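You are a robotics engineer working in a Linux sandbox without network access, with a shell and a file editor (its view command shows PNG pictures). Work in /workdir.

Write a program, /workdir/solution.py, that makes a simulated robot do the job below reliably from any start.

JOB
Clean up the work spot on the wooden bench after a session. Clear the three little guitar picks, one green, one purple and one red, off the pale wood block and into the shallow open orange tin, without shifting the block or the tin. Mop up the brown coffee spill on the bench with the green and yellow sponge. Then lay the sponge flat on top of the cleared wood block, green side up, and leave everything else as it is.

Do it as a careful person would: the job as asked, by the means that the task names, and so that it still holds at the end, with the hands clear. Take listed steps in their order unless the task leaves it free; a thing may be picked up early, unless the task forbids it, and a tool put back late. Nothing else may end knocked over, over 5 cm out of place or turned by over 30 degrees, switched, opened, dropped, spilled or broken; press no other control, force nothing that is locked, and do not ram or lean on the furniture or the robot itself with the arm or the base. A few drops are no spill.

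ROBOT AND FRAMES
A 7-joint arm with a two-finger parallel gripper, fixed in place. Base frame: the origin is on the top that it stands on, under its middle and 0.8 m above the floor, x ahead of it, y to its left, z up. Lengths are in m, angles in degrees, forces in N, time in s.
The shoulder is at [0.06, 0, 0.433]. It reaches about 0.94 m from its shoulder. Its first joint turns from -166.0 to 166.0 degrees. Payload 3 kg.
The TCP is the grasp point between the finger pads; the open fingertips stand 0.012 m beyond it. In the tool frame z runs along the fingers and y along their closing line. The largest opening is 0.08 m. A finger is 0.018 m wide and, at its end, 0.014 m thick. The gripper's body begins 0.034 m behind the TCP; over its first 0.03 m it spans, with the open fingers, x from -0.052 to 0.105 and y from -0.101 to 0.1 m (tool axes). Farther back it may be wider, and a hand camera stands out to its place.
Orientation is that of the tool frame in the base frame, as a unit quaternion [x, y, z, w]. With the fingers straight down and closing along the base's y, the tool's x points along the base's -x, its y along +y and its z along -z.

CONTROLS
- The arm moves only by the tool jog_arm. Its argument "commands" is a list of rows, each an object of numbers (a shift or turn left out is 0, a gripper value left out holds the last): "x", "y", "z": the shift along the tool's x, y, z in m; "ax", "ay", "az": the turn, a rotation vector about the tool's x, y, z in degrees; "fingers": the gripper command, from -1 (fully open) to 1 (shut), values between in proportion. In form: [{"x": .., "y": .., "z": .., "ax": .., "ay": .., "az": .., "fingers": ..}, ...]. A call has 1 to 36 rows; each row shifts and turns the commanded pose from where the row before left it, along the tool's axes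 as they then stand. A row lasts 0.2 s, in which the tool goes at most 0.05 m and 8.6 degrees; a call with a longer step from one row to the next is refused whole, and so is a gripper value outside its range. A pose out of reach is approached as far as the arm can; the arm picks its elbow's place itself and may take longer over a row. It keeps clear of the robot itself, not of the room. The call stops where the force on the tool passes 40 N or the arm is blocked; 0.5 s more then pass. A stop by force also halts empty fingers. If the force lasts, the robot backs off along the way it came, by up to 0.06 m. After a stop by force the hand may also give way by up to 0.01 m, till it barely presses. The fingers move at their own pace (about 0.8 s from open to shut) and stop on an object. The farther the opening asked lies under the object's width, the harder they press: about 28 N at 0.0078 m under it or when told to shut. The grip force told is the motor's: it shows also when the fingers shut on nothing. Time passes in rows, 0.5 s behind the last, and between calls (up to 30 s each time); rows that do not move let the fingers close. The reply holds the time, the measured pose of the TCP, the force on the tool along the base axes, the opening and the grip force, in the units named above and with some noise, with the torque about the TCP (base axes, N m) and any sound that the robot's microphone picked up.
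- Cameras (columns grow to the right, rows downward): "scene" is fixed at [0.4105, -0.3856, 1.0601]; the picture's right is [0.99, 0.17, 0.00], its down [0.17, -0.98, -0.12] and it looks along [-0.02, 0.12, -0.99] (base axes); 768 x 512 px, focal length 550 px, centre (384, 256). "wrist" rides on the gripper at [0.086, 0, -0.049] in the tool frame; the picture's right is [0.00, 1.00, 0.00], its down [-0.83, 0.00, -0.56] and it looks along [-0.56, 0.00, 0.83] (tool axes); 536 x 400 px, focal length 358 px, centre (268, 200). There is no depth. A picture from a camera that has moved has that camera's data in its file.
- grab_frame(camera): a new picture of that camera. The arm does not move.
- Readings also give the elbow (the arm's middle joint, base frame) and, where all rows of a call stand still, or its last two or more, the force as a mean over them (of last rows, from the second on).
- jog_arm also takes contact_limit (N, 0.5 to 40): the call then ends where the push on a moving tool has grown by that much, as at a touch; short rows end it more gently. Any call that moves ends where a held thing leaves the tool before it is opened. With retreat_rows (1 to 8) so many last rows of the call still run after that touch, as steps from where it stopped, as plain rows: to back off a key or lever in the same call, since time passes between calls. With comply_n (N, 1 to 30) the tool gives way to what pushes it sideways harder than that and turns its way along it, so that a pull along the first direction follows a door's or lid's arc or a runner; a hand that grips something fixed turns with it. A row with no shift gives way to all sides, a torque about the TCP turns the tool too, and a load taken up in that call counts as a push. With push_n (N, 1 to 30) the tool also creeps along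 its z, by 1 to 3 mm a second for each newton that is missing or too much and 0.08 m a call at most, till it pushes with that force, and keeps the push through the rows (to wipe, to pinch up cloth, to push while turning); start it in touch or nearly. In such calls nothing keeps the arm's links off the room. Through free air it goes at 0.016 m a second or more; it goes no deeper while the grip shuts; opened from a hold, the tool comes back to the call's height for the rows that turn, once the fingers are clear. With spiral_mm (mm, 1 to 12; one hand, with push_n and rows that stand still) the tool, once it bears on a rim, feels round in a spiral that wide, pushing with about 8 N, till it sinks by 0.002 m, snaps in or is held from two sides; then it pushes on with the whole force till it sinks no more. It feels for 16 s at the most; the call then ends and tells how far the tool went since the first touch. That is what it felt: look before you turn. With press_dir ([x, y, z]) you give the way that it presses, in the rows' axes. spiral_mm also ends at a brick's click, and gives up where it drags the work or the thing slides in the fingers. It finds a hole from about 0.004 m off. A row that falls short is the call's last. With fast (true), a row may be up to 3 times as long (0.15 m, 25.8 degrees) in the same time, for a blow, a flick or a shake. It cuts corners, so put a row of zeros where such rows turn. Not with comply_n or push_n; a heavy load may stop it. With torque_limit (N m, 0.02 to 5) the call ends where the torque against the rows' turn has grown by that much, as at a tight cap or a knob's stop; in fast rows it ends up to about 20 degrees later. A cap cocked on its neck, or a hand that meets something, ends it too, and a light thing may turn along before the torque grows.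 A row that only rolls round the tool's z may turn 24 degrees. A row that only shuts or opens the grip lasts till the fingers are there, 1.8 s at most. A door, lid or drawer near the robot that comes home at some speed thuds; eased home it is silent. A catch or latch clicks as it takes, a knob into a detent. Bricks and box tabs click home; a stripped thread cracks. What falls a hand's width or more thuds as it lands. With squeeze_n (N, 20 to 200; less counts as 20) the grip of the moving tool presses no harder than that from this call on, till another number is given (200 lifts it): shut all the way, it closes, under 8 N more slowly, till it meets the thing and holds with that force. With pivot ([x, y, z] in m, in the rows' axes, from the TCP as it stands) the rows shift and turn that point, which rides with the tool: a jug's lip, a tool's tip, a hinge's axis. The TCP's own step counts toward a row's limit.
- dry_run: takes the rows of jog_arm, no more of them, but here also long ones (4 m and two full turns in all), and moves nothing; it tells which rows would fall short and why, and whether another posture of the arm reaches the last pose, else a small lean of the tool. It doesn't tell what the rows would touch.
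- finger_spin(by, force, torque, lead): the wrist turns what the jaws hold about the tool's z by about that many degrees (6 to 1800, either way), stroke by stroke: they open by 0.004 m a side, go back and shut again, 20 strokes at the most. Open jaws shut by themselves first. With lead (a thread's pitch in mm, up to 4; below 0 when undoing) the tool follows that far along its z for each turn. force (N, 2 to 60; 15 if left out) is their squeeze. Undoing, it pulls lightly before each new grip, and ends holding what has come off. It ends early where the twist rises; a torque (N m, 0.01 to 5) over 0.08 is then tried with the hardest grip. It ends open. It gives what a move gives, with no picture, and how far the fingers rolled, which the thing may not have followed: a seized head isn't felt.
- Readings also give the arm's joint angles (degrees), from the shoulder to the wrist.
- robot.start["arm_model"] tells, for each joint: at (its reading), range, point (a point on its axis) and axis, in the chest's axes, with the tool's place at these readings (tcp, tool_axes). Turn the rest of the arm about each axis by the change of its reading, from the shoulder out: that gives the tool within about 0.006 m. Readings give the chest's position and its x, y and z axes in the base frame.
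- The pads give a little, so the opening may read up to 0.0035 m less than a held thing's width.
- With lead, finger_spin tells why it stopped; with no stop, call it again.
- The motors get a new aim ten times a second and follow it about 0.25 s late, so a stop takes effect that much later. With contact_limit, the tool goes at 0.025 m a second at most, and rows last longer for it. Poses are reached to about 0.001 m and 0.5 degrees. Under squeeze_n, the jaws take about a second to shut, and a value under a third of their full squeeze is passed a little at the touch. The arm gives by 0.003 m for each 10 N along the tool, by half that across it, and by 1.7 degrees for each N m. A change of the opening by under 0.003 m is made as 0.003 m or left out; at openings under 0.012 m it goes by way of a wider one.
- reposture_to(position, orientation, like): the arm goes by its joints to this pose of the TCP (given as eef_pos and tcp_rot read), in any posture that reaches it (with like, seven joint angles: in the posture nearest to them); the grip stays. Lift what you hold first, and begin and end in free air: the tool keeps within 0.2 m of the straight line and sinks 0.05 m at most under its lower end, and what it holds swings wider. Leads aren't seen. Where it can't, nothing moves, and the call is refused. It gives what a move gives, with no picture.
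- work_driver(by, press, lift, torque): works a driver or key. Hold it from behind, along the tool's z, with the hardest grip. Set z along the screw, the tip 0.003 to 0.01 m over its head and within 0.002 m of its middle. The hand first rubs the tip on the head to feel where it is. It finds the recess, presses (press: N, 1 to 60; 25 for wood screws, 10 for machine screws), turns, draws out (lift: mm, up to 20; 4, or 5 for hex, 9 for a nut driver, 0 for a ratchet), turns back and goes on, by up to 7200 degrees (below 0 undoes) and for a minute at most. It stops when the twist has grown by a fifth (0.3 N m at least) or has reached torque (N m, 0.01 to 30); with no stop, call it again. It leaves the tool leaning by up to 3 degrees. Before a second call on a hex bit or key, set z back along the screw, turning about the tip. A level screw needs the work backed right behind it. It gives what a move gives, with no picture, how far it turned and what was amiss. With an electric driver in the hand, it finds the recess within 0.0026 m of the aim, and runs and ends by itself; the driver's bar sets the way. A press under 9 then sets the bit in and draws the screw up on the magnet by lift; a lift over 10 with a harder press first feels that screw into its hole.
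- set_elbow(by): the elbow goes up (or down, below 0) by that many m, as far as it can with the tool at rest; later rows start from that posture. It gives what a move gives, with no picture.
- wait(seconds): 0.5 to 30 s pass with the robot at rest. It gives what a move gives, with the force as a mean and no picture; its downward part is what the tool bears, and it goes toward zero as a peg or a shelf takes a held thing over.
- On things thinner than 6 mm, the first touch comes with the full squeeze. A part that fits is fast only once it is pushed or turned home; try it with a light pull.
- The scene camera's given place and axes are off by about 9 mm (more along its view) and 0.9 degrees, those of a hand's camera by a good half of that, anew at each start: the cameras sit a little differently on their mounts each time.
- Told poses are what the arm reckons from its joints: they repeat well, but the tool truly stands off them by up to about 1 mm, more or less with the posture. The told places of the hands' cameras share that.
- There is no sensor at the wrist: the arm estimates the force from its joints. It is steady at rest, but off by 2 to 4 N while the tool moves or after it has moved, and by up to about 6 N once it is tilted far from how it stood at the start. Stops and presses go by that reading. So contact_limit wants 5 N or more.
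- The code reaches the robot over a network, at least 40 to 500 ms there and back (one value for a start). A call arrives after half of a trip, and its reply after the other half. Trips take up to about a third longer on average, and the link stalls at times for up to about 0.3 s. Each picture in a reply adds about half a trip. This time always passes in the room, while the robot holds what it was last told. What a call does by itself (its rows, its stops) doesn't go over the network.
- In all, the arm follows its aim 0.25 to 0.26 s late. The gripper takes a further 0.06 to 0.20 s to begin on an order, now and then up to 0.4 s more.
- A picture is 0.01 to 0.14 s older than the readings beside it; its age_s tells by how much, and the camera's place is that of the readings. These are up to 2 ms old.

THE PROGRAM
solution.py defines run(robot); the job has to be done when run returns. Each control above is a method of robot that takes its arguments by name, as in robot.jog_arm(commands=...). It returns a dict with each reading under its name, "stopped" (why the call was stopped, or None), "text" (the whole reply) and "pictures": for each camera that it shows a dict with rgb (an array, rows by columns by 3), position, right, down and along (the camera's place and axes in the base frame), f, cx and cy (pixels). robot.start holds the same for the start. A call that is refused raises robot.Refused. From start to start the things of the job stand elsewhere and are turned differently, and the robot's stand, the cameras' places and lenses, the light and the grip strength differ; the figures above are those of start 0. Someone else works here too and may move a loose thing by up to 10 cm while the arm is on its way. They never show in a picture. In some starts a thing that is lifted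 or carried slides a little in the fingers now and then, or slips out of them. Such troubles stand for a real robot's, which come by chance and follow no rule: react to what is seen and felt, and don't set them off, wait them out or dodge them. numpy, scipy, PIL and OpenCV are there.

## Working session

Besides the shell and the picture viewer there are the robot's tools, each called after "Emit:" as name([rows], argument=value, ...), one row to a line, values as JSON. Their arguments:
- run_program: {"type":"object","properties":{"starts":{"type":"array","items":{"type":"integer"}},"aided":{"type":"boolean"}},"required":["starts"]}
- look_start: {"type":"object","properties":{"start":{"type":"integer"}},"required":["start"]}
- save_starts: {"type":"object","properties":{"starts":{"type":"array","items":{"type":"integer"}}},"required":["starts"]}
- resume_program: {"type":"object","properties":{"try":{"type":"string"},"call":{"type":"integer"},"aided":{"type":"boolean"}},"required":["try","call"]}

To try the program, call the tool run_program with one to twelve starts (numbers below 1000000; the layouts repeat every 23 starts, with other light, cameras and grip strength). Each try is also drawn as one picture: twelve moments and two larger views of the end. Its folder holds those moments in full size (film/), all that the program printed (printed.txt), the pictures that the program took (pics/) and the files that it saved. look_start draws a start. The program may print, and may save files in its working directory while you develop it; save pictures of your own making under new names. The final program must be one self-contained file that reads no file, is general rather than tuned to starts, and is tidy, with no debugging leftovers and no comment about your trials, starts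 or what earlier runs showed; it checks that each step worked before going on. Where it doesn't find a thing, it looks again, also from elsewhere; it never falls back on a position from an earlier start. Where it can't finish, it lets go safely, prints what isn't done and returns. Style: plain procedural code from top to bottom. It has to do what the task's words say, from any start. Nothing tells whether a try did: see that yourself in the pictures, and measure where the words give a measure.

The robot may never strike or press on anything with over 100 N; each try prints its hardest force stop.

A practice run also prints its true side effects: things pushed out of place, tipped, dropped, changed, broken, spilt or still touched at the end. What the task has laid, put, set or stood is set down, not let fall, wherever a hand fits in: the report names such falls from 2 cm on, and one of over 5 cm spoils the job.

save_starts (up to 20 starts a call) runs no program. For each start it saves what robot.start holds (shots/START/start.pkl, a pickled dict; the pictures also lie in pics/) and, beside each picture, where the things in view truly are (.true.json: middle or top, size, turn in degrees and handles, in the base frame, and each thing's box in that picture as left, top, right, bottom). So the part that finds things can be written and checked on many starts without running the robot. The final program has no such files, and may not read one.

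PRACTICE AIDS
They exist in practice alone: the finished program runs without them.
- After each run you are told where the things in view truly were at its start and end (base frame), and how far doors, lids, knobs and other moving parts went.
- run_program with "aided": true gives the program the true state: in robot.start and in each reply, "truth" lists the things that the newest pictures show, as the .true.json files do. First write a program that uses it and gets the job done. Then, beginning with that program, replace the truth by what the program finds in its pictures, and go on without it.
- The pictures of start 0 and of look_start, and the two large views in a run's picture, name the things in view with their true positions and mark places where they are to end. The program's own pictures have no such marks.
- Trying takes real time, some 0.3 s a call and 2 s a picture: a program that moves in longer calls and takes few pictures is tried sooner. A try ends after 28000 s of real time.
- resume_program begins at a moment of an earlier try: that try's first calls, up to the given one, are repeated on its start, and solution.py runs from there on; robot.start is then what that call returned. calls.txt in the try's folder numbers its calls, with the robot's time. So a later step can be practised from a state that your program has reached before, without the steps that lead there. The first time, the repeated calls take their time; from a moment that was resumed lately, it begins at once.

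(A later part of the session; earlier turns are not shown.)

```bash
cd /workdir; mkdir -p work; cat > work/sheet.py <<'E'
import pickle, numpy as np, cv2, sys, json
def load(s): return pickle.load(open(f'/workdir/shots/{s}/start.pkl','rb'))
def truth(s,c='scene'): return json.load(open(f'/workdir/shots/{s}/pics/000_{c}.true.json'))['things']
if __name__=='__main__':
    for k in range(4):
        ims=[]
        for s in range(k*6,k*6+6):
            im=load(s)['pictures']['scene']['rgb'][:,:,::-1].copy()
            cv2.putText(im,str(s),(5,25),0,0.9,(0,255,255),2)
            ims.append(im)
        cv2.imwrite(f'/workdir/work/sheet{k}.png',np.vstack([np.hstack(ims[i:i+2]) for i in (0,2,4)]))
E
python3 work/sheet.py; python3 - <<'E'
import sys; sys.path.insert(0,'/workdir/work')
from sheet import *
for s in range(24):
    d=load(s); p=d['pictures']['scene']
    print(s,d['eef_pos'],d['tcp_rot'],p['position'],p['along'],p['f'],d['pictures']['wrist']['f'], d['chest position'])
    for t in truth(s):
        print('    ',t['name'],t.get('centre'),t.get('size'),t.get('yaw'),t.get('foot_top_z'),t.get('top_z'),t.get('corners',''))
E
```

```text
0 [0.2038, -0.5015, 0.2904] [0.0, 1.0, 0.0, 0.0] [ 0.4105 -0.3856  1.0601] [-0.02    0.1157 -0.9931] 549.8 358.1 [0.0001, -0.0001, 0.4328]
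     guitar pick [0.433, -0.195, 0.046] [0.026, 0.03, 0.002] -140.0 [0.045, 0.047] None 
     orange pick tin [0.309, -0.17, 0.01] [0.078, 0.095, 0.02] 140.0 [0.0, 0.02] None 
     guitar pick [0.463, -0.244, 0.046] [0.026, 0.03, 0.002] -45.0 [0.045, 0.047] None 
     guitar pick [0.499, -0.279, 0.046] [0.026, 0.03, 0.002] -45.0 [0.045, 0.047] None 
     sponge [0.66, -0.528, 0.016] None None None 0.032 [[0.678, -0.477, 0.003], [0.606, -0.531, 0.017], [0.642, -0.579, 0.003], [0.714, -0.525, 0.003]]
     wood block [0.465, -0.242, 0.023] [0.16, 0.06, 0.045] -45.0 [0.0, 0.045] None 
1 [0.2846, 0.3276, 0.3272] [0.0, 1.0, 0.0, 0.0] [0.5728 0.1436 0.9989] [-0.2084 -0.0234 -0.9778] 474.3 358.1 [0.0001, 0.0, 0.4331]
     guitar pick [0.387, 0.117, 0.046] [0.026, 0.03, 0.002] -139.0 [0.045, 0.047] None 
     orange pick tin [0.3, 0.278, 0.01] [0.078, 0.095, 0.02] 113.0 [0.0, 0.02] None 
     guitar pick [0.444, 0.128, 0.046] [0.026, 0.03, 0.002] 0.0 [0.045, 0.047] None 
     guitar pick [0.488, 0.14, 0.046] [0.026, 0.03, 0.002] -168.0 [0.045, 0.047] None 
     sponge [0.725, 0.025, 0.016] None None None 0.032 [[0.686, 0.063, 0.029], [0.676, 0.004, 0.017], [0.764, -0.013, 0.003], [0.774, 0.046, 0.017]]
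     wood block [0.444, 0.13, 0.023] [0.16, 0.06, 0.045] 0.0 [0.0, 0.045] None 
     CD case [0.267, 0.532, 0.543] [0.01, 0.142, 0.125] 0.0 [0.48, 0.605] None 
     CD case [0.289, 0.535, 0.543] [0.01, 0.142, 0.125] 0.0 [0.48, 0.605] None 
     CD case [0.3, 0.535, 0.543] [0.01, 0.142, 0.125] 0.0 [0.48, 0.605] None 
     CD case [0.311, 0.534, 0.543] [0.01, 0.142, 0.125] 0.0 [0.48, 0.605] None 
     CD case [0.255, 0.534, 0.543] [0.01, 0.142, 0.125] 0.0 [0.48, 0.605] None 
     CD case [0.278, 0.538, 0.543] [0.01, 0.142, 0.125] 0.0 [0.48, 0.605] None 
     CD case [0.333, 0.533, 0.543] [0.01, 0.142, 0.125] 0.0 [0.48, 0.605] None 
     CD case [0.322, 0.535, 0.543] [0.01, 0.142, 0.125] 0.0 [0.48, 0.605] None 
     CD case [0.233, 0.533, 0.543] [0.01, 0.142, 0.125] 0.0 [0.48, 0.605] None 
     CD case [0.244, 0.535, 0.543] [0.01, 0.142, 0.125] 0.0 [0.48, 0.605] None 
2 [0.5358, -0.0535, 0.2401] [0.0, 1.0, 0.0, 0.001] [0.6606 0.1738 0.9954] [-0.0885 -0.0742 -0.9933] 703.4 358.1 [0.0001, 0.0001, 0.4329]
     guitar pick [0.667, 0.103, 0.046] [0.026, 0.03, 0.002] -175.0 [0.045, 0.047] None 
     orange pick tin [0.508, 0.278, 0.01] [0.078, 0.095, 0.02] -140.0 [0.0, 0.02] None 
     guitar pick [0.7, 0.099, 0.046] [0.026, 0.03, 0.002] 0.0 [0.045, 0.047] None 
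     guitar pick [0.738, 0.119, 0.046] [0.026, 0.03, 0.002] 180.0 [0.045, 0.047] None 
     sponge [0.881, -0.01, 0.016] None None None 0.032 [[0.896, 0.042, 0.003], [0.827, -0.015, 0.017], [0.866, -0.062, 0.003], [0.935, -0.004, 0.003]]
     wood block [0.7, 0.101, 0.023] [0.16, 0.06, 0.045] 0.0 [0.0, 0.045] None 
     rechargeable cell [0.463, 0.131, 0.006] [0.013, 0.05, 0.013] 0.0 [0.0, 0.013] None 
     rechargeable cell [0.427, 0.131, 0.006] [0.013, 0.05, 0.013] 0.0 [0.0, 0.013] None 
     rechargeable cell [0.391, 0.131, 0.006] [0.013, 0.05, 0.013] 0.0 [0.0, 0.013] None 
     rechargeable cell [0.355, 0.131, 0.006] [0.013, 0.05, 0.013] 0.0 [0.0, 0.013] None 
     cell tester test key [0.278, 0.155, 0.031] None None None None 
     cell tester [0.26, 0.171, 0.014] [0.1, 0.09, 0.028] 0.0 [0.0, 0.028] None 
3 [0.474, 0.1034, 0.3155] [0.0, 1.0, 0.0, 0.0] [0.5616 0.338  0.976 ] [-0.3614 -0.0218 -0.9321] 658.1 358.1 [-0.0, 0.0001, 0.4329]
     guitar pick [0.266, 0.447, 0.046] [0.026, 0.03, 0.002] 45.0 [0.045, 0.047] None 
     orange pick tin [0.18, 0.27, 0.01] [0.078, 0.095, 0.02] -123.0 [0.0, 0.02] None 
     guitar pick [0.301, 0.482, 0.046] [0.026, 0.03, 0.002] 45.0 [0.045, 0.047] None 
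     guitar pick [0.314, 0.513, 0.046] [0.026, 0.03, 0.002] -170.0 [0.045, 0.047] None 
     sponge [0.489, 0.517, 0.016] None None None 0.032 [[0.448, 0.552, 0.003], [0.471, 0.466, 0.003], [0.529, 0.481, 0.003], [0.506, 0.568, 0.029]]
     wood block [0.3, 0.484, 0.023] [0.16, 0.06, 0.045] 45.0 [0.0, 0.045] None 
4 [0.5551, -0.0091, 0.2846] [0.0, 1.0, -0.001, 0.001] [0.3703 0.3109 1.374 ] [-0.0433 -0.1607 -0.986 ] 703.4 358.1 [0.0, -0.0002, 0.433]
     guitar pick [0.463, 0.138, 0.046] [0.026, 0.03, 0.002] 117.0 [0.045, 0.047] None 
     orange pick tin [0.21, 0.308, 0.01] [0.078, 0.095, 0.02] 153.0 [0.0, 0.02] None 
     guitar pick [0.49, 0.128, 0.046] [0.026, 0.03, 0.002] 0.0 [0.045, 0.047] None 
     guitar pick [0.427, 0.142, 0.046] [0.026, 0.03, 0.002] -59.0 [0.045, 0.047] None 
     sponge [0.654, -0.057, 0.016] None None None 0.032 [[0.692, -0.018, 0.003], [0.604, -0.037, 0.017], [0.616, -0.096, 0.003], [0.704, -0.077, 0.003]]
     wood block [0.49, 0.13, 0.023] [0.16, 0.06, 0.045] 0.0 [0.0, 0.045] None 
     egg shaker [0.68, 0.15, 0.02] [0.042, 0.056, 0.039] 30.0 [0.0, 0.039] None 
     metronome tempo weight [0.77, 0.255, 0.14] None None None None 
     metronome release switch [0.77, 0.229, 0.036] None None None None 
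     backup drive erase key [0.485, 0.332, 0.053] None None None None 
     metronome pendulum [0.77, 0.26, 0.047] None None None None 
     metronome [0.77, 0.293, 0.11] [0.116, 0.115, 0.22] 0.0 [0.0, 0.22] None 
     backup drive copy key [0.415, 0.332, 0.053] None None None None 
     rechargeable cell [0.253, 0.16, 0.006] [0.013, 0.05, 0.013] 0.0 [0.0, 0.013] None 
5 [0.2658, 0.4608, 0.2619] [0.0, 1.0, 0.0, 0.0] [0.4164 0.3192 0.959 ] [-0.1633  0.046  -0.9855] 703.4 358.1 [0.0, -0.0001, 0.4331]
     guitar pick [0.297, 0.495, 0.046] [0.026, 0.03, 0.002] -21.0 [0.045, 0.047] None 
     orange pick tin [0.21, 0.18, 0.01] [0.078, 0.095, 0.02] -149.0 [0.0, 0.02] None 
     guitar pick [0.326, 0.507, 0.046] [0.026, 0.03, 0.002] 45.0 [0.045, 0.047] None 
     guitar pick [0.361, 0.543, 0.046] [0.026, 0.03, 0.002] 45.0 [0.045, 0.047] None 
     sponge [0.413, 0.39, 0.016] None None None 0.032 [[0.391, 0.439, 0.017], [0.359, 0.388, 0.003], [0.435, 0.341, 0.003], [0.467, 0.392, 0.003]]
     wood block [0.325, 0.508, 0.023] [0.16, 0.06, 0.045] 45.0 [0.0, 0.045] None 
     rechargeable cell [0.135, 0.362, 0.006] [0.013, 0.05, 0.013] 45.0 [0.0, 0.013] None 
     rechargeable cell [0.11, 0.337, 0.006] [0.013, 0.05, 0.013] 45.0 [0.0, 0.013] None 
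     backup drive [0.113, 0.665, 0.025] [0.13, 0.17, 0.05] 45.0 [0.0, 0.05] None 
     rechargeable cell [0.084, 0.311, 0.006] [0.013, 0.05, 0.013] 45.0 [0.0, 0.013] None 
     egg shaker [0.445, 0.657, 0.02] [0.042, 0.056, 0.039] 75.0 [0.0, 0.039] None 
     rechargeable cell [0.059, 0.286, 0.006] [0.013, 0.05, 0.013] 45.0 [0.0, 0.013] None 
     cell tester test key [-0.012, 0.248, 0.031] None None None None 
     metronome release switch [0.452, 0.777, 0.036] None None None None 
     metronome pendulum [0.431, 0.798, 0.047] None None None None 
     metronome [0.408, 0.821, 0.11] [0.116, 0.115, 0.22] 45.0 [0.0, 0.22] None 
6 [0.412, -0.256, 0.2756] [-0.001, 1.0, 0.0, 0.0] [0.5568 0.3754 1.2088] [-0.1915 -0.2874 -0.9385] 703.4 358.1 [-0.0, 0.0001, 0.4329]
     guitar pick [0.466, 0.12, 0.046] [0.026, 0.03, 0.002] 58.0 [0.045, 0.047] None 
     orange pick tin [0.366, 0.17, 0.01] [0.078, 0.095, 0.02] 0.0 [0.0, 0.02] None 
     guitar pick [0.526, 0.128, 0.046] [0.026, 0.03, 0.002] 0.0 [0.045, 0.047] None 
     guitar pick [0.59, 0.131, 0.046] [0.026, 0.03, 0.002] -164.0 [0.045, 0.047] None 
     sponge [0.505, -0.103, 0.016] None None None 0.032 [[0.547, -0.069, 0.017], [0.458, -0.077, 0.029], [0.463, -0.137, 0.003], [0.552, -0.129, 0.003]]
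     wood block [0.526, 0.13, 0.023] [0.16, 0.06, 0.045] 0.0 [0.0, 0.045] None 
7 [0.5093, -0.2331, 0.2446] [0.0, 1.0, 0.0, 0.0] [0.5377 0.0499 0.9333] [ 0.149   0.0341 -0.9883] 583.8 358.1 [0.0, -0.0001, 0.4328]
     guitar pick [0.65, 0.079, 0.046] [0.026, 0.03, 0.002] 0.0 [0.045, 0.047] None 
     orange pick tin [0.66, 0.195, 0.01] [0.078, 0.095, 0.02] -56.0 [0.0, 0.02] None 
     guitar pick [0.7, 0.079, 0.046] [0.026, 0.03, 0.002] 0.0 [0.045, 0.047] None 
     guitar pick [0.75, 0.079, 0.046] [0.026, 0.03, 0.002] 0.0 [0.045, 0.047] None 
     sponge [0.889, -0.027, 0.016] None None None 0.032 [[0.922, 0.016, 0.003], [0.837, -0.013, 0.017], [0.856, -0.07, 0.003], [0.941, -0.041, 0.003]]
     wood block [0.7, 0.081, 0.023] [0.16, 0.06, 0.045] 0.0 [0.0, 0.045] None 
     rechargeable cell [0.463, 0.111, 0.006] [0.013, 0.05, 0.013] 0.0 [0.0, 0.013] None 
     rechargeable cell [0.427, 0.111, 0.006] [0.013, 0.05, 0.013] 0.0 [0.0, 0.013] None 
     rechargeable cell [0.391, 0.111, 0.006] [0.013, 0.05, 0.013] 0.0 [0.0, 0.013] None 
     rechargeable cell [0.355, 0.111, 0.006] [0.013, 0.05, 0.013] 0.0 [0.0, 0.013] None 
8 [0.4158, -0.2505, 0.2941] [0.001, 1.0, 0.0, 0.001] [ 0.6013 -0.0085  0.9168] [-0.2246  0.0747 -0.9716] 703.4 358.1 [-0.0, 0.0001, 0.4328]
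     guitar pick [0.526, 0.078, 0.046] [0.026, 0.03, 0.002] 0.0 [0.045, 0.047] None 
     orange pick tin [0.544, 0.181, 0.01] [0.078, 0.095, 0.02] 0.0 [0.0, 0.02] None 
     guitar pick [0.576, 0.078, 0.046] [0.026, 0.03, 0.002] 0.0 [0.045, 0.047] None 
     guitar pick [0.636, 0.093, 0.046] [0.026, 0.03, 0.002] 145.0 [0.045, 0.047] None 
     sponge [0.54, -0.085, 0.016] None None None 0.032 [[0.515, -0.037, 0.017], [0.505, -0.126, 0.029], [0.565, -0.133, 0.003], [0.575, -0.044, 0.003]]
     wood block [0.576, 0.08, 0.023] [0.16, 0.06, 0.045] 0.0 [0.0, 0.045] None 
9 [0.4785, -0.0791, 0.2661] [0.0, 1.0, 0.0, 0.0] [0.5101 0.3674 0.9313] [-0.1289 -0.3277 -0.9359] 630.6 358.1 [0.0, 0.0001, 0.4329]
     guitar pick [0.534, 0.092, 0.046] [0.026, 0.03, 0.002] 9.0 [0.045, 0.047] None 
     orange pick tin [0.346, 0.241, 0.01] [0.078, 0.095, 0.02] -50.0 [0.0, 0.02] None 
     guitar pick [0.558, 0.078, 0.046] [0.026, 0.03, 0.002] 0.0 [0.045, 0.047] None 
     guitar pick [0.494, 0.069, 0.046] [0.026, 0.03, 0.002] 44.0 [0.045, 0.047] None 
     sponge [0.688, -0.139, 0.016] None None None 0.032 [[0.699, -0.086, 0.003], [0.635, -0.149, 0.003], [0.677, -0.192, 0.003], [0.741, -0.129, 0.029]]
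     wood block [0.558, 0.08, 0.023] [0.16, 0.06, 0.045] 0.0 [0.0, 0.045] None 
     rechargeable cell [0.321, 0.11, 0.006] [0.013, 0.05, 0.013] 0.0 [0.0, 0.013] None 
     rechargeable cell [0.285, 0.11, 0.006] [0.013, 0.05, 0.013] 0.0 [0.0, 0.013] None 
     rechargeable cell [0.249, 0.11, 0.006] [0.013, 0.05, 0.013] 0.0 [0.0, 0.013] None 
     egg shaker [0.748, 0.1, 0.02] [0.042, 0.056, 0.039] 30.0 [0.0, 0.039] None 
     rechargeable cell [0.213, 0.11, 0.006] [0.013, 0.05, 0.013] 0.0 [0.0, 0.013] None 
     backup drive copy key [0.465, 0.282, 0.053] None None None None 
     backup drive erase key [0.535, 0.282, 0.053] None None None None 
10 [0.2314, 0.3637, 0.3214] [0.001, 1.0, 0.001, 0.0] [0.38   0.0278 0.896 ] [-0.1684  0.1805 -0.9691] 703.4 358.1 [-0.0002, -0.0001, 0.433]
     guitar pick [0.375, 0.12, 0.046] [0.026, 0.03, 0.002] -135.0 [0.045, 0.047] None 
     orange pick tin [0.402, 0.304, 0.01] [0.078, 0.095, 0.02] -50.0 [0.0, 0.02] None 
     guitar pick [0.34, 0.085, 0.046] [0.026, 0.03, 0.002] -135.0 [0.045, 0.047] None 
     guitar pick [0.314, 0.08, 0.046] [0.026, 0.03, 0.002] 167.0 [0.045, 0.047] None 
     sponge [0.222, 0.197, 0.016] None None None 0.032 [[0.233, 0.144, 0.003], [0.275, 0.187, 0.003], [0.211, 0.249, 0.017], [0.169, 0.206, 0.003]]
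     wood block [0.341, 0.084, 0.023] [0.16, 0.06, 0.045] -135.0 [0.0, 0.045] None 
11 [-0.0317, 0.4618, 0.244] [0.0, 1.0, 0.0, 0.0] [0.4094 0.3575 0.9303] [-0.2089 -0.0926 -0.9735] 542.5 358.1 [0.0, -0.0001, 0.4331]
     guitar pick [0.136, 0.351, 0.046] [0.026, 0.03, 0.002] -9.0 [0.045, 0.047] None 
     orange pick tin [0.245, 0.286, 0.01] [0.078, 0.095, 0.02] 175.0 [0.0, 0.02] None 
     guitar pick [0.184, 0.382, 0.046] [0.026, 0.03, 0.002] 45.0 [0.045, 0.047] None 
     guitar pick [0.223, 0.396, 0.046] [0.026, 0.03, 0.002] 131.0 [0.045, 0.047] None 
     sponge [0.442, 0.49, 0.016] None None None 0.032 [[0.389, 0.481, 0.003], [0.43, 0.437, 0.003], [0.495, 0.498, 0.017], [0.454, 0.542, 0.003]]
     wood block [0.183, 0.383, 0.023] [0.16, 0.06, 0.045] 45.0 [0.0, 0.045] None 
     backup drive copy key [0.094, 0.493, 0.053] None None None None 
     mug [-0.148, 0.417, 0.048] [0.116, 0.078, 0.095] 85.0 [0.0, 0.095] None 
     backup drive [0.078, 0.559, 0.025] [0.13, 0.17, 0.05] 45.0 [0.0, 0.05] None 
     backup drive erase key [0.144, 0.542, 0.053] None None None None 
     backup drive plug [-0.041, 0.777, 0.15] [0.028, 0.032, 0.038] 45.0 [0.134, 0.166] None 
     rechargeable cell [-0.007, 0.237, 0.006] [0.013, 0.05, 0.013] 45.0 [0.0, 0.013] None 
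     CD case [-0.106, 0.577, 0.543] [0.01, 0.142, 0.125] 45.0 [0.48, 0.605] None 
     CD case [-0.098, 0.585, 0.543] [0.01, 0.142, 0.125] 45.0 [0.48, 0.605] None 
     CD case [-0.09, 0.593, 0.543] [0.01, 0.142, 0.125] 45.0 [0.48, 0.605] None 
     backup drive cord [-0.022, 0.718, 0.034] None None None 0.122 [[-0.036, 0.771, 0.108], [0.017, 0.619, 0.016], [0.017, 0.619, 0.016], [-0.036, 0.771, 0.122]]
12 [0.0501, -0.4208, 0.3047] [0.0, 1.0, 0.001, 0.0] [ 0.2266 -0.1847  0.9929] [-0.0205 -0.1109 -0.9936] 703.4 358.1 [-0.0001, -0.0001, 0.4331]
     guitar pick [0.217, -0.374, 0.046] [0.026, 0.03, 0.002] 43.0 [0.045, 0.047] None 
     orange pick tin [0.399, -0.45, 0.01] [0.078, 0.095, 0.02] 128.0 [0.0, 0.02] None 
     guitar pick [0.177, -0.358, 0.046] [0.026, 0.03, 0.002] 135.0 [0.045, 0.047] None 
     guitar pick [0.135, -0.334, 0.046] [0.026, 0.03, 0.002] -52.0 [0.045, 0.047] None 
     sponge [0.244, -0.127, 0.016] None None None 0.032 [[0.19, -0.13, 0.003], [0.268, -0.175, 0.029], [0.298, -0.123, 0.003], [0.22, -0.078, 0.003]]
     wood block [0.175, -0.359, 0.023] [0.16, 0.06, 0.045] 135.0 [0.0, 0.045] None 
     backup drive [-0.099, -0.453, 0.025] [0.13, 0.17, 0.05] 135.0 [0.0, 0.05] None 
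     egg shaker [0.027, -0.239, 0.02] [0.042, 0.056, 0.039] 165.0 [0.0, 0.039] None 
     mug [0.042, -0.679, 0.048] [0.116, 0.078, 0.095] 175.0 [0.0, 0.095] None 
     rechargeable cell [0.321, -0.548, 0.006] [0.013, 0.05, 0.013] 135.0 [0.0, 0.013] None 
     backup drive cord [-0.258, -0.552, 0.034] None None None 0.122 [[-0.312, -0.566, 0.108], [-0.16, -0.513, 0.016], [-0.16, -0.513, 0.016], [-0.312, -0.566, 0.122]]
     rechargeable cell [0.347, -0.574, 0.006] [0.013, 0.05, 0.013] 135.0 [0.0, 0.013] None 
13 [0.4597, 0.156, 0.3005] [0.001, 1.0, 0.001, 0.0] [0.0293 0.1711 0.8866] [ 0.3075 -0.0524 -0.9501] 663.6 358.1 [-0.0001, -0.0001, 0.433]
     guitar pick [0.39, 0.128, 0.046] [0.026, 0.03, 0.002] 0.0 [0.045, 0.047] None 
     orange pick tin [0.286, 0.252, 0.01] [0.078, 0.095, 0.02] -179.0 [0.0, 0.02] None 
     guitar pick [0.44, 0.128, 0.046] [0.026, 0.03, 0.002] 0.0 [0.045, 0.047] None 
     guitar pick [0.49, 0.115, 0.046] [0.026, 0.03, 0.002] -91.0 [0.045, 0.047] None 
     sponge [0.546, -0.077, 0.016] None None None 0.032 [[0.548, -0.023, 0.003], [0.496, -0.096, 0.017], [0.544, -0.131, 0.003], [0.596, -0.058, 0.003]]
     wood block [0.44, 0.13, 0.023] [0.16, 0.06, 0.045] 0.0 [0.0, 0.045] None 
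     backup drive erase key [0.485, 0.332, 0.053] None None None None 
     backup drive copy key [0.415, 0.332, 0.053] None None None None 
     metronome tempo weight [0.72, 0.255, 0.14] None None None None 
     egg shaker [0.63, 0.15, 0.02] [0.042, 0.056, 0.039] 30.0 [0.0, 0.039] None 
     backup drive [0.45, 0.39, 0.025] [0.13, 0.17, 0.05] 0.0 [0.0, 0.05] None 
     metronome [0.72, 0.293, 0.11] [0.116, 0.115, 0.22] 0.0 [0.0, 0.22] None 
     metronome pendulum [0.72, 0.26, 0.047] None None None None 
     metronome release switch [0.72, 0.229, 0.036] None None None None 
     rechargeable cell [0.203, 0.16, 0.006] [0.013, 0.05, 0.013] 0.0 [0.0, 0.013] None 
     rechargeable cell [0.167, 0.16, 0.006] [0.013, 0.05, 0.013] 0.0 [0.0, 0.013] None 
14 [0.4144, -0.2489, 0.2404] [0.001, 1.0, -0.001, 0.001] [0.7905 0.1123 0.94  ] [-0.3338 -0.1188 -0.9351] 474.1 358.1 [0.0, -0.0001, 0.433]
     guitar pick [0.533, 0.145, 0.046] [0.026, 0.03, 0.002] 171.0 [0.045, 0.047] None 
     orange pick tin [0.433, -0.013, 0.01] [0.078, 0.095, 0.02] 35.0 [0.0, 0.02] None 
     guitar pick [0.502, 0.128, 0.046] [0.026, 0.03, 0.002] 0.0 [0.045, 0.047] None 
     guitar pick [0.568, 0.123, 0.046] [0.026, 0.03, 0.002] 64.0 [0.045, 0.047] None 
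     sponge [0.803, 0.022, 0.016] None None None 0.032 [[0.805, 0.076, 0.029], [0.754, 0.044, 0.003], [0.801, -0.032, 0.003], [0.852, 0.0, 0.017]]
     wood block [0.502, 0.13, 0.023] [0.16, 0.06, 0.045] 0.0 [0.0, 0.045] None 
15 [0.5179, 0.2132, 0.2985] [0.0, 1.0, 0.0, 0.001] [ 0.4516 -0.2341  0.9399] [ 0.0928  0.4197 -0.9029] 660.2 358.1 [0.0001, 0.0, 0.433]
     guitar pick [0.668, 0.203, 0.046] [0.026, 0.03, 0.002] -104.0 [0.045, 0.047] None 
     orange pick tin [0.433, 0.098, 0.01] [0.078, 0.095, 0.02] 153.0 [0.0, 0.02] None 
     guitar pick [0.7, 0.191, 0.046] [0.026, 0.03, 0.002] 0.0 [0.045, 0.047] None 
     guitar pick [0.762, 0.197, 0.046] [0.026, 0.03, 0.002] 51.0 [0.045, 0.047] None 
     sponge [0.862, 0.058, 0.016] None None None 0.032 [[0.855, 0.111, 0.003], [0.81, 0.072, 0.017], [0.869, 0.005, 0.029], [0.914, 0.044, 0.003]]
     wood block [0.7, 0.193, 0.023] [0.16, 0.06, 0.045] 0.0 [0.0, 0.045] None 
     rechargeable cell [0.463, 0.224, 0.006] [0.013, 0.05, 0.013] 0.0 [0.0, 0.013] None 
     rechargeable cell [0.427, 0.224, 0.006] [0.013, 0.05, 0.013] 0.0 [0.0, 0.013] None 
     rechargeable cell [0.391, 0.224, 0.006] [0.013, 0.05, 0.013] 0.0 [0.0, 0.013] None 
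     rechargeable cell [0.355, 0.224, 0.006] [0.013, 0.05, 0.013] 0.0 [0.0, 0.013] None 
     backup drive copy key [0.715, 0.332, 0.053] None None None None 
     mug [0.49, 0.45, 0.048] [0.116, 0.078, 0.095] 40.0 [0.0, 0.095] None 
     cell tester test key [0.278, 0.247, 0.031] None None None None 
     cell charger refresh key [0.31, 0.366, 0.033] None None None None 
     backup drive erase key [0.785, 0.332, 0.053] None None None None 
     cell tester [0.26, 0.263, 0.014] [0.1, 0.09, 0.028] 0.0 [0.0, 0.028] None 
16 [0.4809, -0.0642, 0.3238] [0.0, 1.0, 0.0, 0.0] [ 0.6046 -0.3178  1.0227] [-0.288   0.0033 -0.9576] 700.9 358.1 [0.0001, 0.0002, 0.433]
     guitar pick [0.386, -0.205, 0.046] [0.026, 0.03, 0.002] -45.0 [0.045, 0.047] None 
     orange pick tin [0.366, -0.088, 0.01] [0.078, 0.095, 0.02] -36.0 [0.0, 0.02] None 
     guitar pick [0.422, -0.24, 0.046] [0.026, 0.03, 0.002] -45.0 [0.045, 0.047] None 
     guitar pick [0.44, -0.269, 0.046] [0.026, 0.03, 0.002] 35.0 [0.045, 0.047] None 
     sponge [0.51, -0.623, 0.016] None None None 0.032 [[0.564, -0.622, 0.003], [0.489, -0.573, 0.003], [0.456, -0.623, 0.003], [0.531, -0.672, 0.029]]
     wood block [0.423, -0.239, 0.023] [0.16, 0.06, 0.045] -45.0 [0.0, 0.045] None 
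     backup drive copy key [0.528, -0.058, 0.053] None None None None 
     backup drive erase key [0.578, -0.108, 0.053] None None None None 
     backup drive [0.594, -0.042, 0.025] [0.13, 0.17, 0.05] -45.0 [0.0, 0.05] None 
     rechargeable cell [0.277, -0.05, 0.006] [0.013, 0.05, 0.013] -45.0 [0.0, 0.013] None 
     mug [0.452, 0.184, 0.048] [0.116, 0.078, 0.095] -5.0 [0.0, 0.095] None 
     rechargeable cell [0.251, -0.024, 0.006] [0.013, 0.05, 0.013] -45.0 [0.0, 0.013] None 
     backup drive plug [0.812, 0.077, 0.15] [0.028, 0.032, 0.038] -45.0 [0.134, 0.166] None 
     rechargeable cell [0.226, 0.001, 0.006] [0.013, 0.05, 0.013] -45.0 [0.0, 0.013] None 
     backup drive cord [0.753, 0.057, 0.034] None None None 0.122 [[0.807, 0.071, 0.108], [0.655, 0.019, 0.016], [0.655, 0.019, 0.016], [0.807, 0.071, 0.122]]
     rechargeable cell [0.2, 0.027, 0.006] [0.013, 0.05, 0.013] -45.0 [0.0, 0.013] None 
17 [0.5489, 0.1084, 0.2555] [-0.001, 1.0, -0.001, 0.0] [ 0.4826 -0.0173  0.9899] [-0.1282 -0.0218 -0.9915] 546.0 358.1 [0.0002, -0.0, 0.433]
     guitar pick [0.382, -0.141, 0.046] [0.026, 0.03, 0.002] -173.0 [0.045, 0.047] None 
     orange pick tin [0.634, 0.005, 0.01] [0.078, 0.095, 0.02] -144.0 [0.0, 0.02] None 
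     guitar pick [0.343, -0.128, 0.046] [0.026, 0.03, 0.002] 180.0 [0.045, 0.047] None 
     guitar pick [0.313, -0.116, 0.046] [0.026, 0.03, 0.002] 7.0 [0.045, 0.047] None 
     sponge [0.272, 0.069, 0.016] None None None 0.032 [[0.232, 0.033, 0.003], [0.321, 0.046, 0.003], [0.312, 0.105, 0.017], [0.223, 0.092, 0.029]]
     wood block [0.343, -0.13, 0.023] [0.16, 0.06, 0.045] 180.0 [0.0, 0.045] None 
     rechargeable cell [0.58, -0.161, 0.006] [0.013, 0.05, 0.013] 180.0 [0.0, 0.013] None 
     rechargeable cell [0.616, -0.161, 0.006] [0.013, 0.05, 0.013] 180.0 [0.0, 0.013] None 
     rechargeable cell [0.652, -0.161, 0.006] [0.013, 0.05, 0.013] 180.0 [0.0, 0.013] None 
     rechargeable cell [0.688, -0.161, 0.006] [0.013, 0.05, 0.013] 180.0 [0.0, 0.013] None 
     cell tester test key [0.765, -0.184, 0.031] None None None None 
18 [0.2453, 0.3868, 0.2838] [0.001, 1.0, 0.0, 0.0] [0.3552 0.1127 1.043 ] [ 0.      0.0101 -0.9999] 703.4 358.1 [0.0001, 0.0001, 0.433]
     guitar pick [0.353, 0.143, 0.046] [0.026, 0.03, 0.002] -140.0 [0.045, 0.047] None 
     orange pick tin [0.108, 0.269, 0.01] [0.078, 0.095, 0.02] 39.0 [0.0, 0.02] None 
     guitar pick [0.382, 0.128, 0.046] [0.026, 0.03, 0.002] 0.0 [0.045, 0.047] None 
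     guitar pick [0.408, 0.127, 0.046] [0.026, 0.03, 0.002] -109.0 [0.045, 0.047] None 
     sponge [0.61, 0.037, 0.016] None None None 0.032 [[0.638, 0.083, 0.003], [0.557, 0.045, 0.003], [0.582, -0.009, 0.003], [0.663, 0.029, 0.017]]
     wood block [0.382, 0.13, 0.023] [0.16, 0.06, 0.045] 0.0 [0.0, 0.045] None 
     backup drive copy key [0.365, 0.332, 0.053] None None None None 
     mug [0.14, 0.45, 0.048] [0.116, 0.078, 0.095] 40.0 [0.0, 0.095] None 
     backup drive [0.4, 0.39, 0.025] [0.13, 0.17, 0.05] 0.0 [0.0, 0.05] None 
     backup drive erase key [0.435, 0.332, 0.053] None None None None 
     backup drive plug [0.47, 0.629, 0.15] [0.028, 0.032, 0.038] 0.0 [0.134, 0.166] None 
     backup drive cord [0.442, 0.573, 0.034] None None None 0.122 [[0.47, 0.621, 0.108], [0.4, 0.476, 0.016], [0.4, 0.476, 0.016], [0.47, 0.621, 0.122]]
     rechargeable cell [0.145, 0.161, 0.006] [0.013, 0.05, 0.013] 0.0 [0.0, 0.013] None 
     cell charger refresh key [-0.04, 0.366, 0.033] None None None None 
     cell charger [-0.08, 0.41, 0.015] [0.135, 0.115, 0.03] 0.0 [0.0, 0.03] None 
     cell tester [-0.058, 0.2, 0.014] [0.1, 0.09, 0.028] 0.0 [0.0, 0.028] None 
19 [0.4424, 0.3432, 0.3168] [0.0, 1.0, 0.0, 0.0] [ 0.5384 -0.0482  0.9764] [-0.1851  0.1303 -0.974 ] 509.2 358.1 [0.0, 0.0, 0.4329]
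     guitar pick [0.39, 0.123, 0.046] [0.026, 0.03, 0.002] -107.0 [0.045, 0.047] None 
     orange pick tin [0.282, 0.124, 0.01] [0.078, 0.095, 0.02] 175.0 [0.0, 0.02] None 
     guitar pick [0.43, 0.128, 0.046] [0.026, 0.03, 0.002] 0.0 [0.045, 0.047] None 
     guitar pick [0.461, 0.118, 0.046] [0.026, 0.03, 0.002] 173.0 [0.045, 0.047] None 
     sponge [0.712, 0.015, 0.016] None None None 0.032 [[0.691, 0.065, 0.017], [0.674, -0.024, 0.003], [0.733, -0.034, 0.017], [0.75, 0.054, 0.029]]
     wood block [0.43, 0.13, 0.023] [0.16, 0.06, 0.045] 0.0 [0.0, 0.045] None 
     backup drive copy key [0.415, 0.332, 0.053] None None None None 
     backup drive erase key [0.485, 0.332, 0.053] None None None None 
     steel bookend [0.453, 0.54, 0.541] [0.05, 0.1, 0.122] 0.0 [0.48, 0.602] None 
     backup drive [0.45, 0.39, 0.025] [0.13, 0.17, 0.05] 0.0 [0.0, 0.05] None 
     CD case [0.411, 0.534, 0.543] [0.01, 0.142, 0.125] 0.0 [0.48, 0.605] None 
     CD case [0.422, 0.537, 0.543] [0.01, 0.142, 0.125] 0.0 [0.48, 0.605] None 
     CD case [0.4, 0.536, 0.543] [0.01, 0.142, 0.125] 0.0 [0.48, 0.605] None 
     metronome tempo weight [0.71, 0.255, 0.14] None None None None 
     backup drive plug [0.52, 0.629, 0.15] [0.028, 0.032, 0.038] 0.0 [0.134, 0.166] None 
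     metronome [0.71, 0.293, 0.11] [0.116, 0.115, 0.22] 0.0 [0.0, 0.22] None 
20 [0.4395, 0.1603, 0.2619] [0.0, 1.0, 0.0, 0.0] [ 0.211  -0.0201  0.8999] [ 0.2222  0.0465 -0.9739] 703.4 358.1 [0.0002, 0.0002, 0.433]
     guitar pick [0.395, 0.124, 0.046] [0.026, 0.03, 0.002] -94.0 [0.045, 0.047] None 
     guitar pick [0.443, 0.128, 0.046] [0.026, 0.03, 0.002] 0.0 [0.045, 0.047] None 
     guitar pick [0.504, 0.141, 0.046] [0.026, 0.03, 0.002] 151.0 [0.045, 0.047] None 
     sponge [0.417, -0.052, 0.016] None None None 0.032 [[0.448, -0.008, 0.003], [0.388, -0.007, 0.017], [0.386, -0.096, 0.029], [0.446, -0.097, 0.017]]
     wood block [0.443, 0.13, 0.023] [0.16, 0.06, 0.045] 0.0 [0.0, 0.045] None 
     backup drive copy key [0.415, 0.332, 0.053] None None None None 
     backup drive erase key [0.485, 0.332, 0.053] None None None None 
     egg shaker [0.633, 0.15, 0.02] [0.042, 0.056, 0.039] 30.0 [0.0, 0.039] None 
     backup drive [0.45, 0.39, 0.025] [0.13, 0.17, 0.05] 0.0 [0.0, 0.05] None 
     metronome release switch [0.723, 0.229, 0.036] None None None None 
     metronome [0.723, 0.293, 0.11] [0.116, 0.115, 0.22] 0.0 [0.0, 0.22] None 
     metronome pendulum [0.723, 0.26, 0.047] None None None None 
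21 [0.5275, -0.1882, 0.2445] [0.001, 1.0, 0.0, -0.001] [ 0.7115 -0.0039  0.9192] [-0.328   0.0687 -0.9422] 489.5 358.1 [0.0001, 0.0, 0.4328]
     guitar pick [0.41, 0.115, 0.046] [0.026, 0.03, 0.002] 86.0 [0.045, 0.047] None 
     orange pick tin [0.415, 0.234, 0.01] [0.078, 0.095, 0.02] -59.0 [0.0, 0.02] None 
     guitar pick [0.458, 0.128, 0.046] [0.026, 0.03, 0.002] 0.0 [0.045, 0.047] None 
     guitar pick [0.491, 0.126, 0.046] [0.026, 0.03, 0.002] 130.0 [0.045, 0.047] None 
     sponge [0.705, -0.085, 0.016] None None None 0.032 [[0.68, -0.037, 0.003], [0.651, -0.09, 0.003], [0.73, -0.133, 0.017], [0.759, -0.08, 0.003]]
     wood block [0.458, 0.13, 0.023] [0.16, 0.06, 0.045] 0.0 [0.0, 0.045] None 
     egg shaker [0.648, 0.15, 0.02] [0.042, 0.056, 0.039] 30.0 [0.0, 0.039] None 
22 [0.493, -0.1764, 0.291] [0.001, 1.0, 0.0, 0.001] [0.8008 0.2472 0.9328] [-0.2058 -0.2723 -0.9399] 592.9 358.1 [-0.0, -0.0, 0.4331]
     guitar pick [0.58, 0.104, 0.046] [0.026, 0.03, 0.002] -29.0 [0.045, 0.047] None 
     orange pick tin [0.622, -0.031, 0.01] [0.078, 0.095, 0.02] 43.0 [0.0, 0.02] None 
     guitar pick [0.6, 0.089, 0.046] [0.026, 0.03, 0.002] 0.0 [0.044, 0.048] None 
     guitar pick [0.643, 0.078, 0.046] [0.026, 0.03, 0.002] 128.0 [0.045, 0.047] None 
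     sponge [0.92, 0.054, 0.016] None None None 0.032 [[0.898, 0.103, 0.003], [0.866, 0.053, 0.003], [0.942, 0.005, 0.017], [0.974, 0.055, 0.003]]
     wood block [0.6, 0.091, 0.023] [0.16, 0.06, 0.045] 0.0 [0.0, 0.045] None 
     rechargeable cell [0.363, 0.122, 0.006] [0.013, 0.05, 0.013] 0.0 [0.0, 0.013] None 
     rechargeable cell [0.327, 0.122, 0.006] [0.013, 0.05, 0.013] 0.0 [0.0, 0.013] None 
23 [0.4018, 0.0847, 0.2636] [0.0, 1.0, 0.0, 0.001] [ 0.2577 -0.2195  1.0191] [ 0.2302 -0.0897 -0.969 ] 545.4 358.1 [0.0, -0.0, 0.433]
     guitar pick [0.433, -0.195, 0.046] [0.026, 0.03, 0.002] -140.0 [0.045, 0.047] None 
     orange pick tin [0.309, -0.17, 0.01] [0.078, 0.095, 0.02] 140.0 [0.0, 0.02] None 
     guitar pick [0.463, -0.244, 0.046] [0.026, 0.03, 0.002] -45.0 [0.045, 0.047] None 
     guitar pick [0.499, -0.279, 0.046] [0.026, 0.03, 0.002] -45.0 [0.045, 0.047] None 
     sponge [0.66, -0.528, 0.016] None None None 0.032 [[0.678, -0.477, 0.003], [0.606, -0.531, 0.017], [0.642, -0.579, 0.003], [0.714, -0.525, 0.003]]
     wood block [0.465, -0.242, 0.023] [0.16, 0.06, 0.045] -45.0 [0.0, 0.045] None 
     mug [0.523, 0.113, 0.048] [0.116, 0.078, 0.095] -5.0 [0.0, 0.095] None 
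     cell charger refresh key [0.337, 0.181, 0.033] None None None None 
     cell charger [0.339, 0.241, 0.015] [0.135, 0.115, 0.03] -45.0 [0.0, 0.03] None 
     rechargeable cell [0.293, -0.028, 0.006] [0.013, 0.05, 0.013] -45.0 [0.0, 0.013] None 
     rechargeable cell [0.268, -0.002, 0.006] [0.013, 0.05, 0.013] -45.0 [0.0, 0.013] None 
     rechargeable cell [0.319, -0.053, 0.006] [0.013, 0.05, 0.013] -45.0 [0.0, 0.013] None 
     cell tester test key [0.204, 0.094, 0.031] None None None None 
     rechargeable cell [0.242, 0.023, 0.006] [0.013, 0.05, 0.013] -45.0 [0.0, 0.013] None 
     cell tester [0.203, 0.118, 0.014] [0.1, 0.09, 0.028] -45.0 [0.0, 0.028] None 
     cell charger cord [0.482, 0.324, 0.033] None None None 0.122 [[0.538, 0.34, 0.108], [0.381, 0.282, 0.016], [0.381, 0.282, 0.016], [0.538, 0.34, 0.122]]
```

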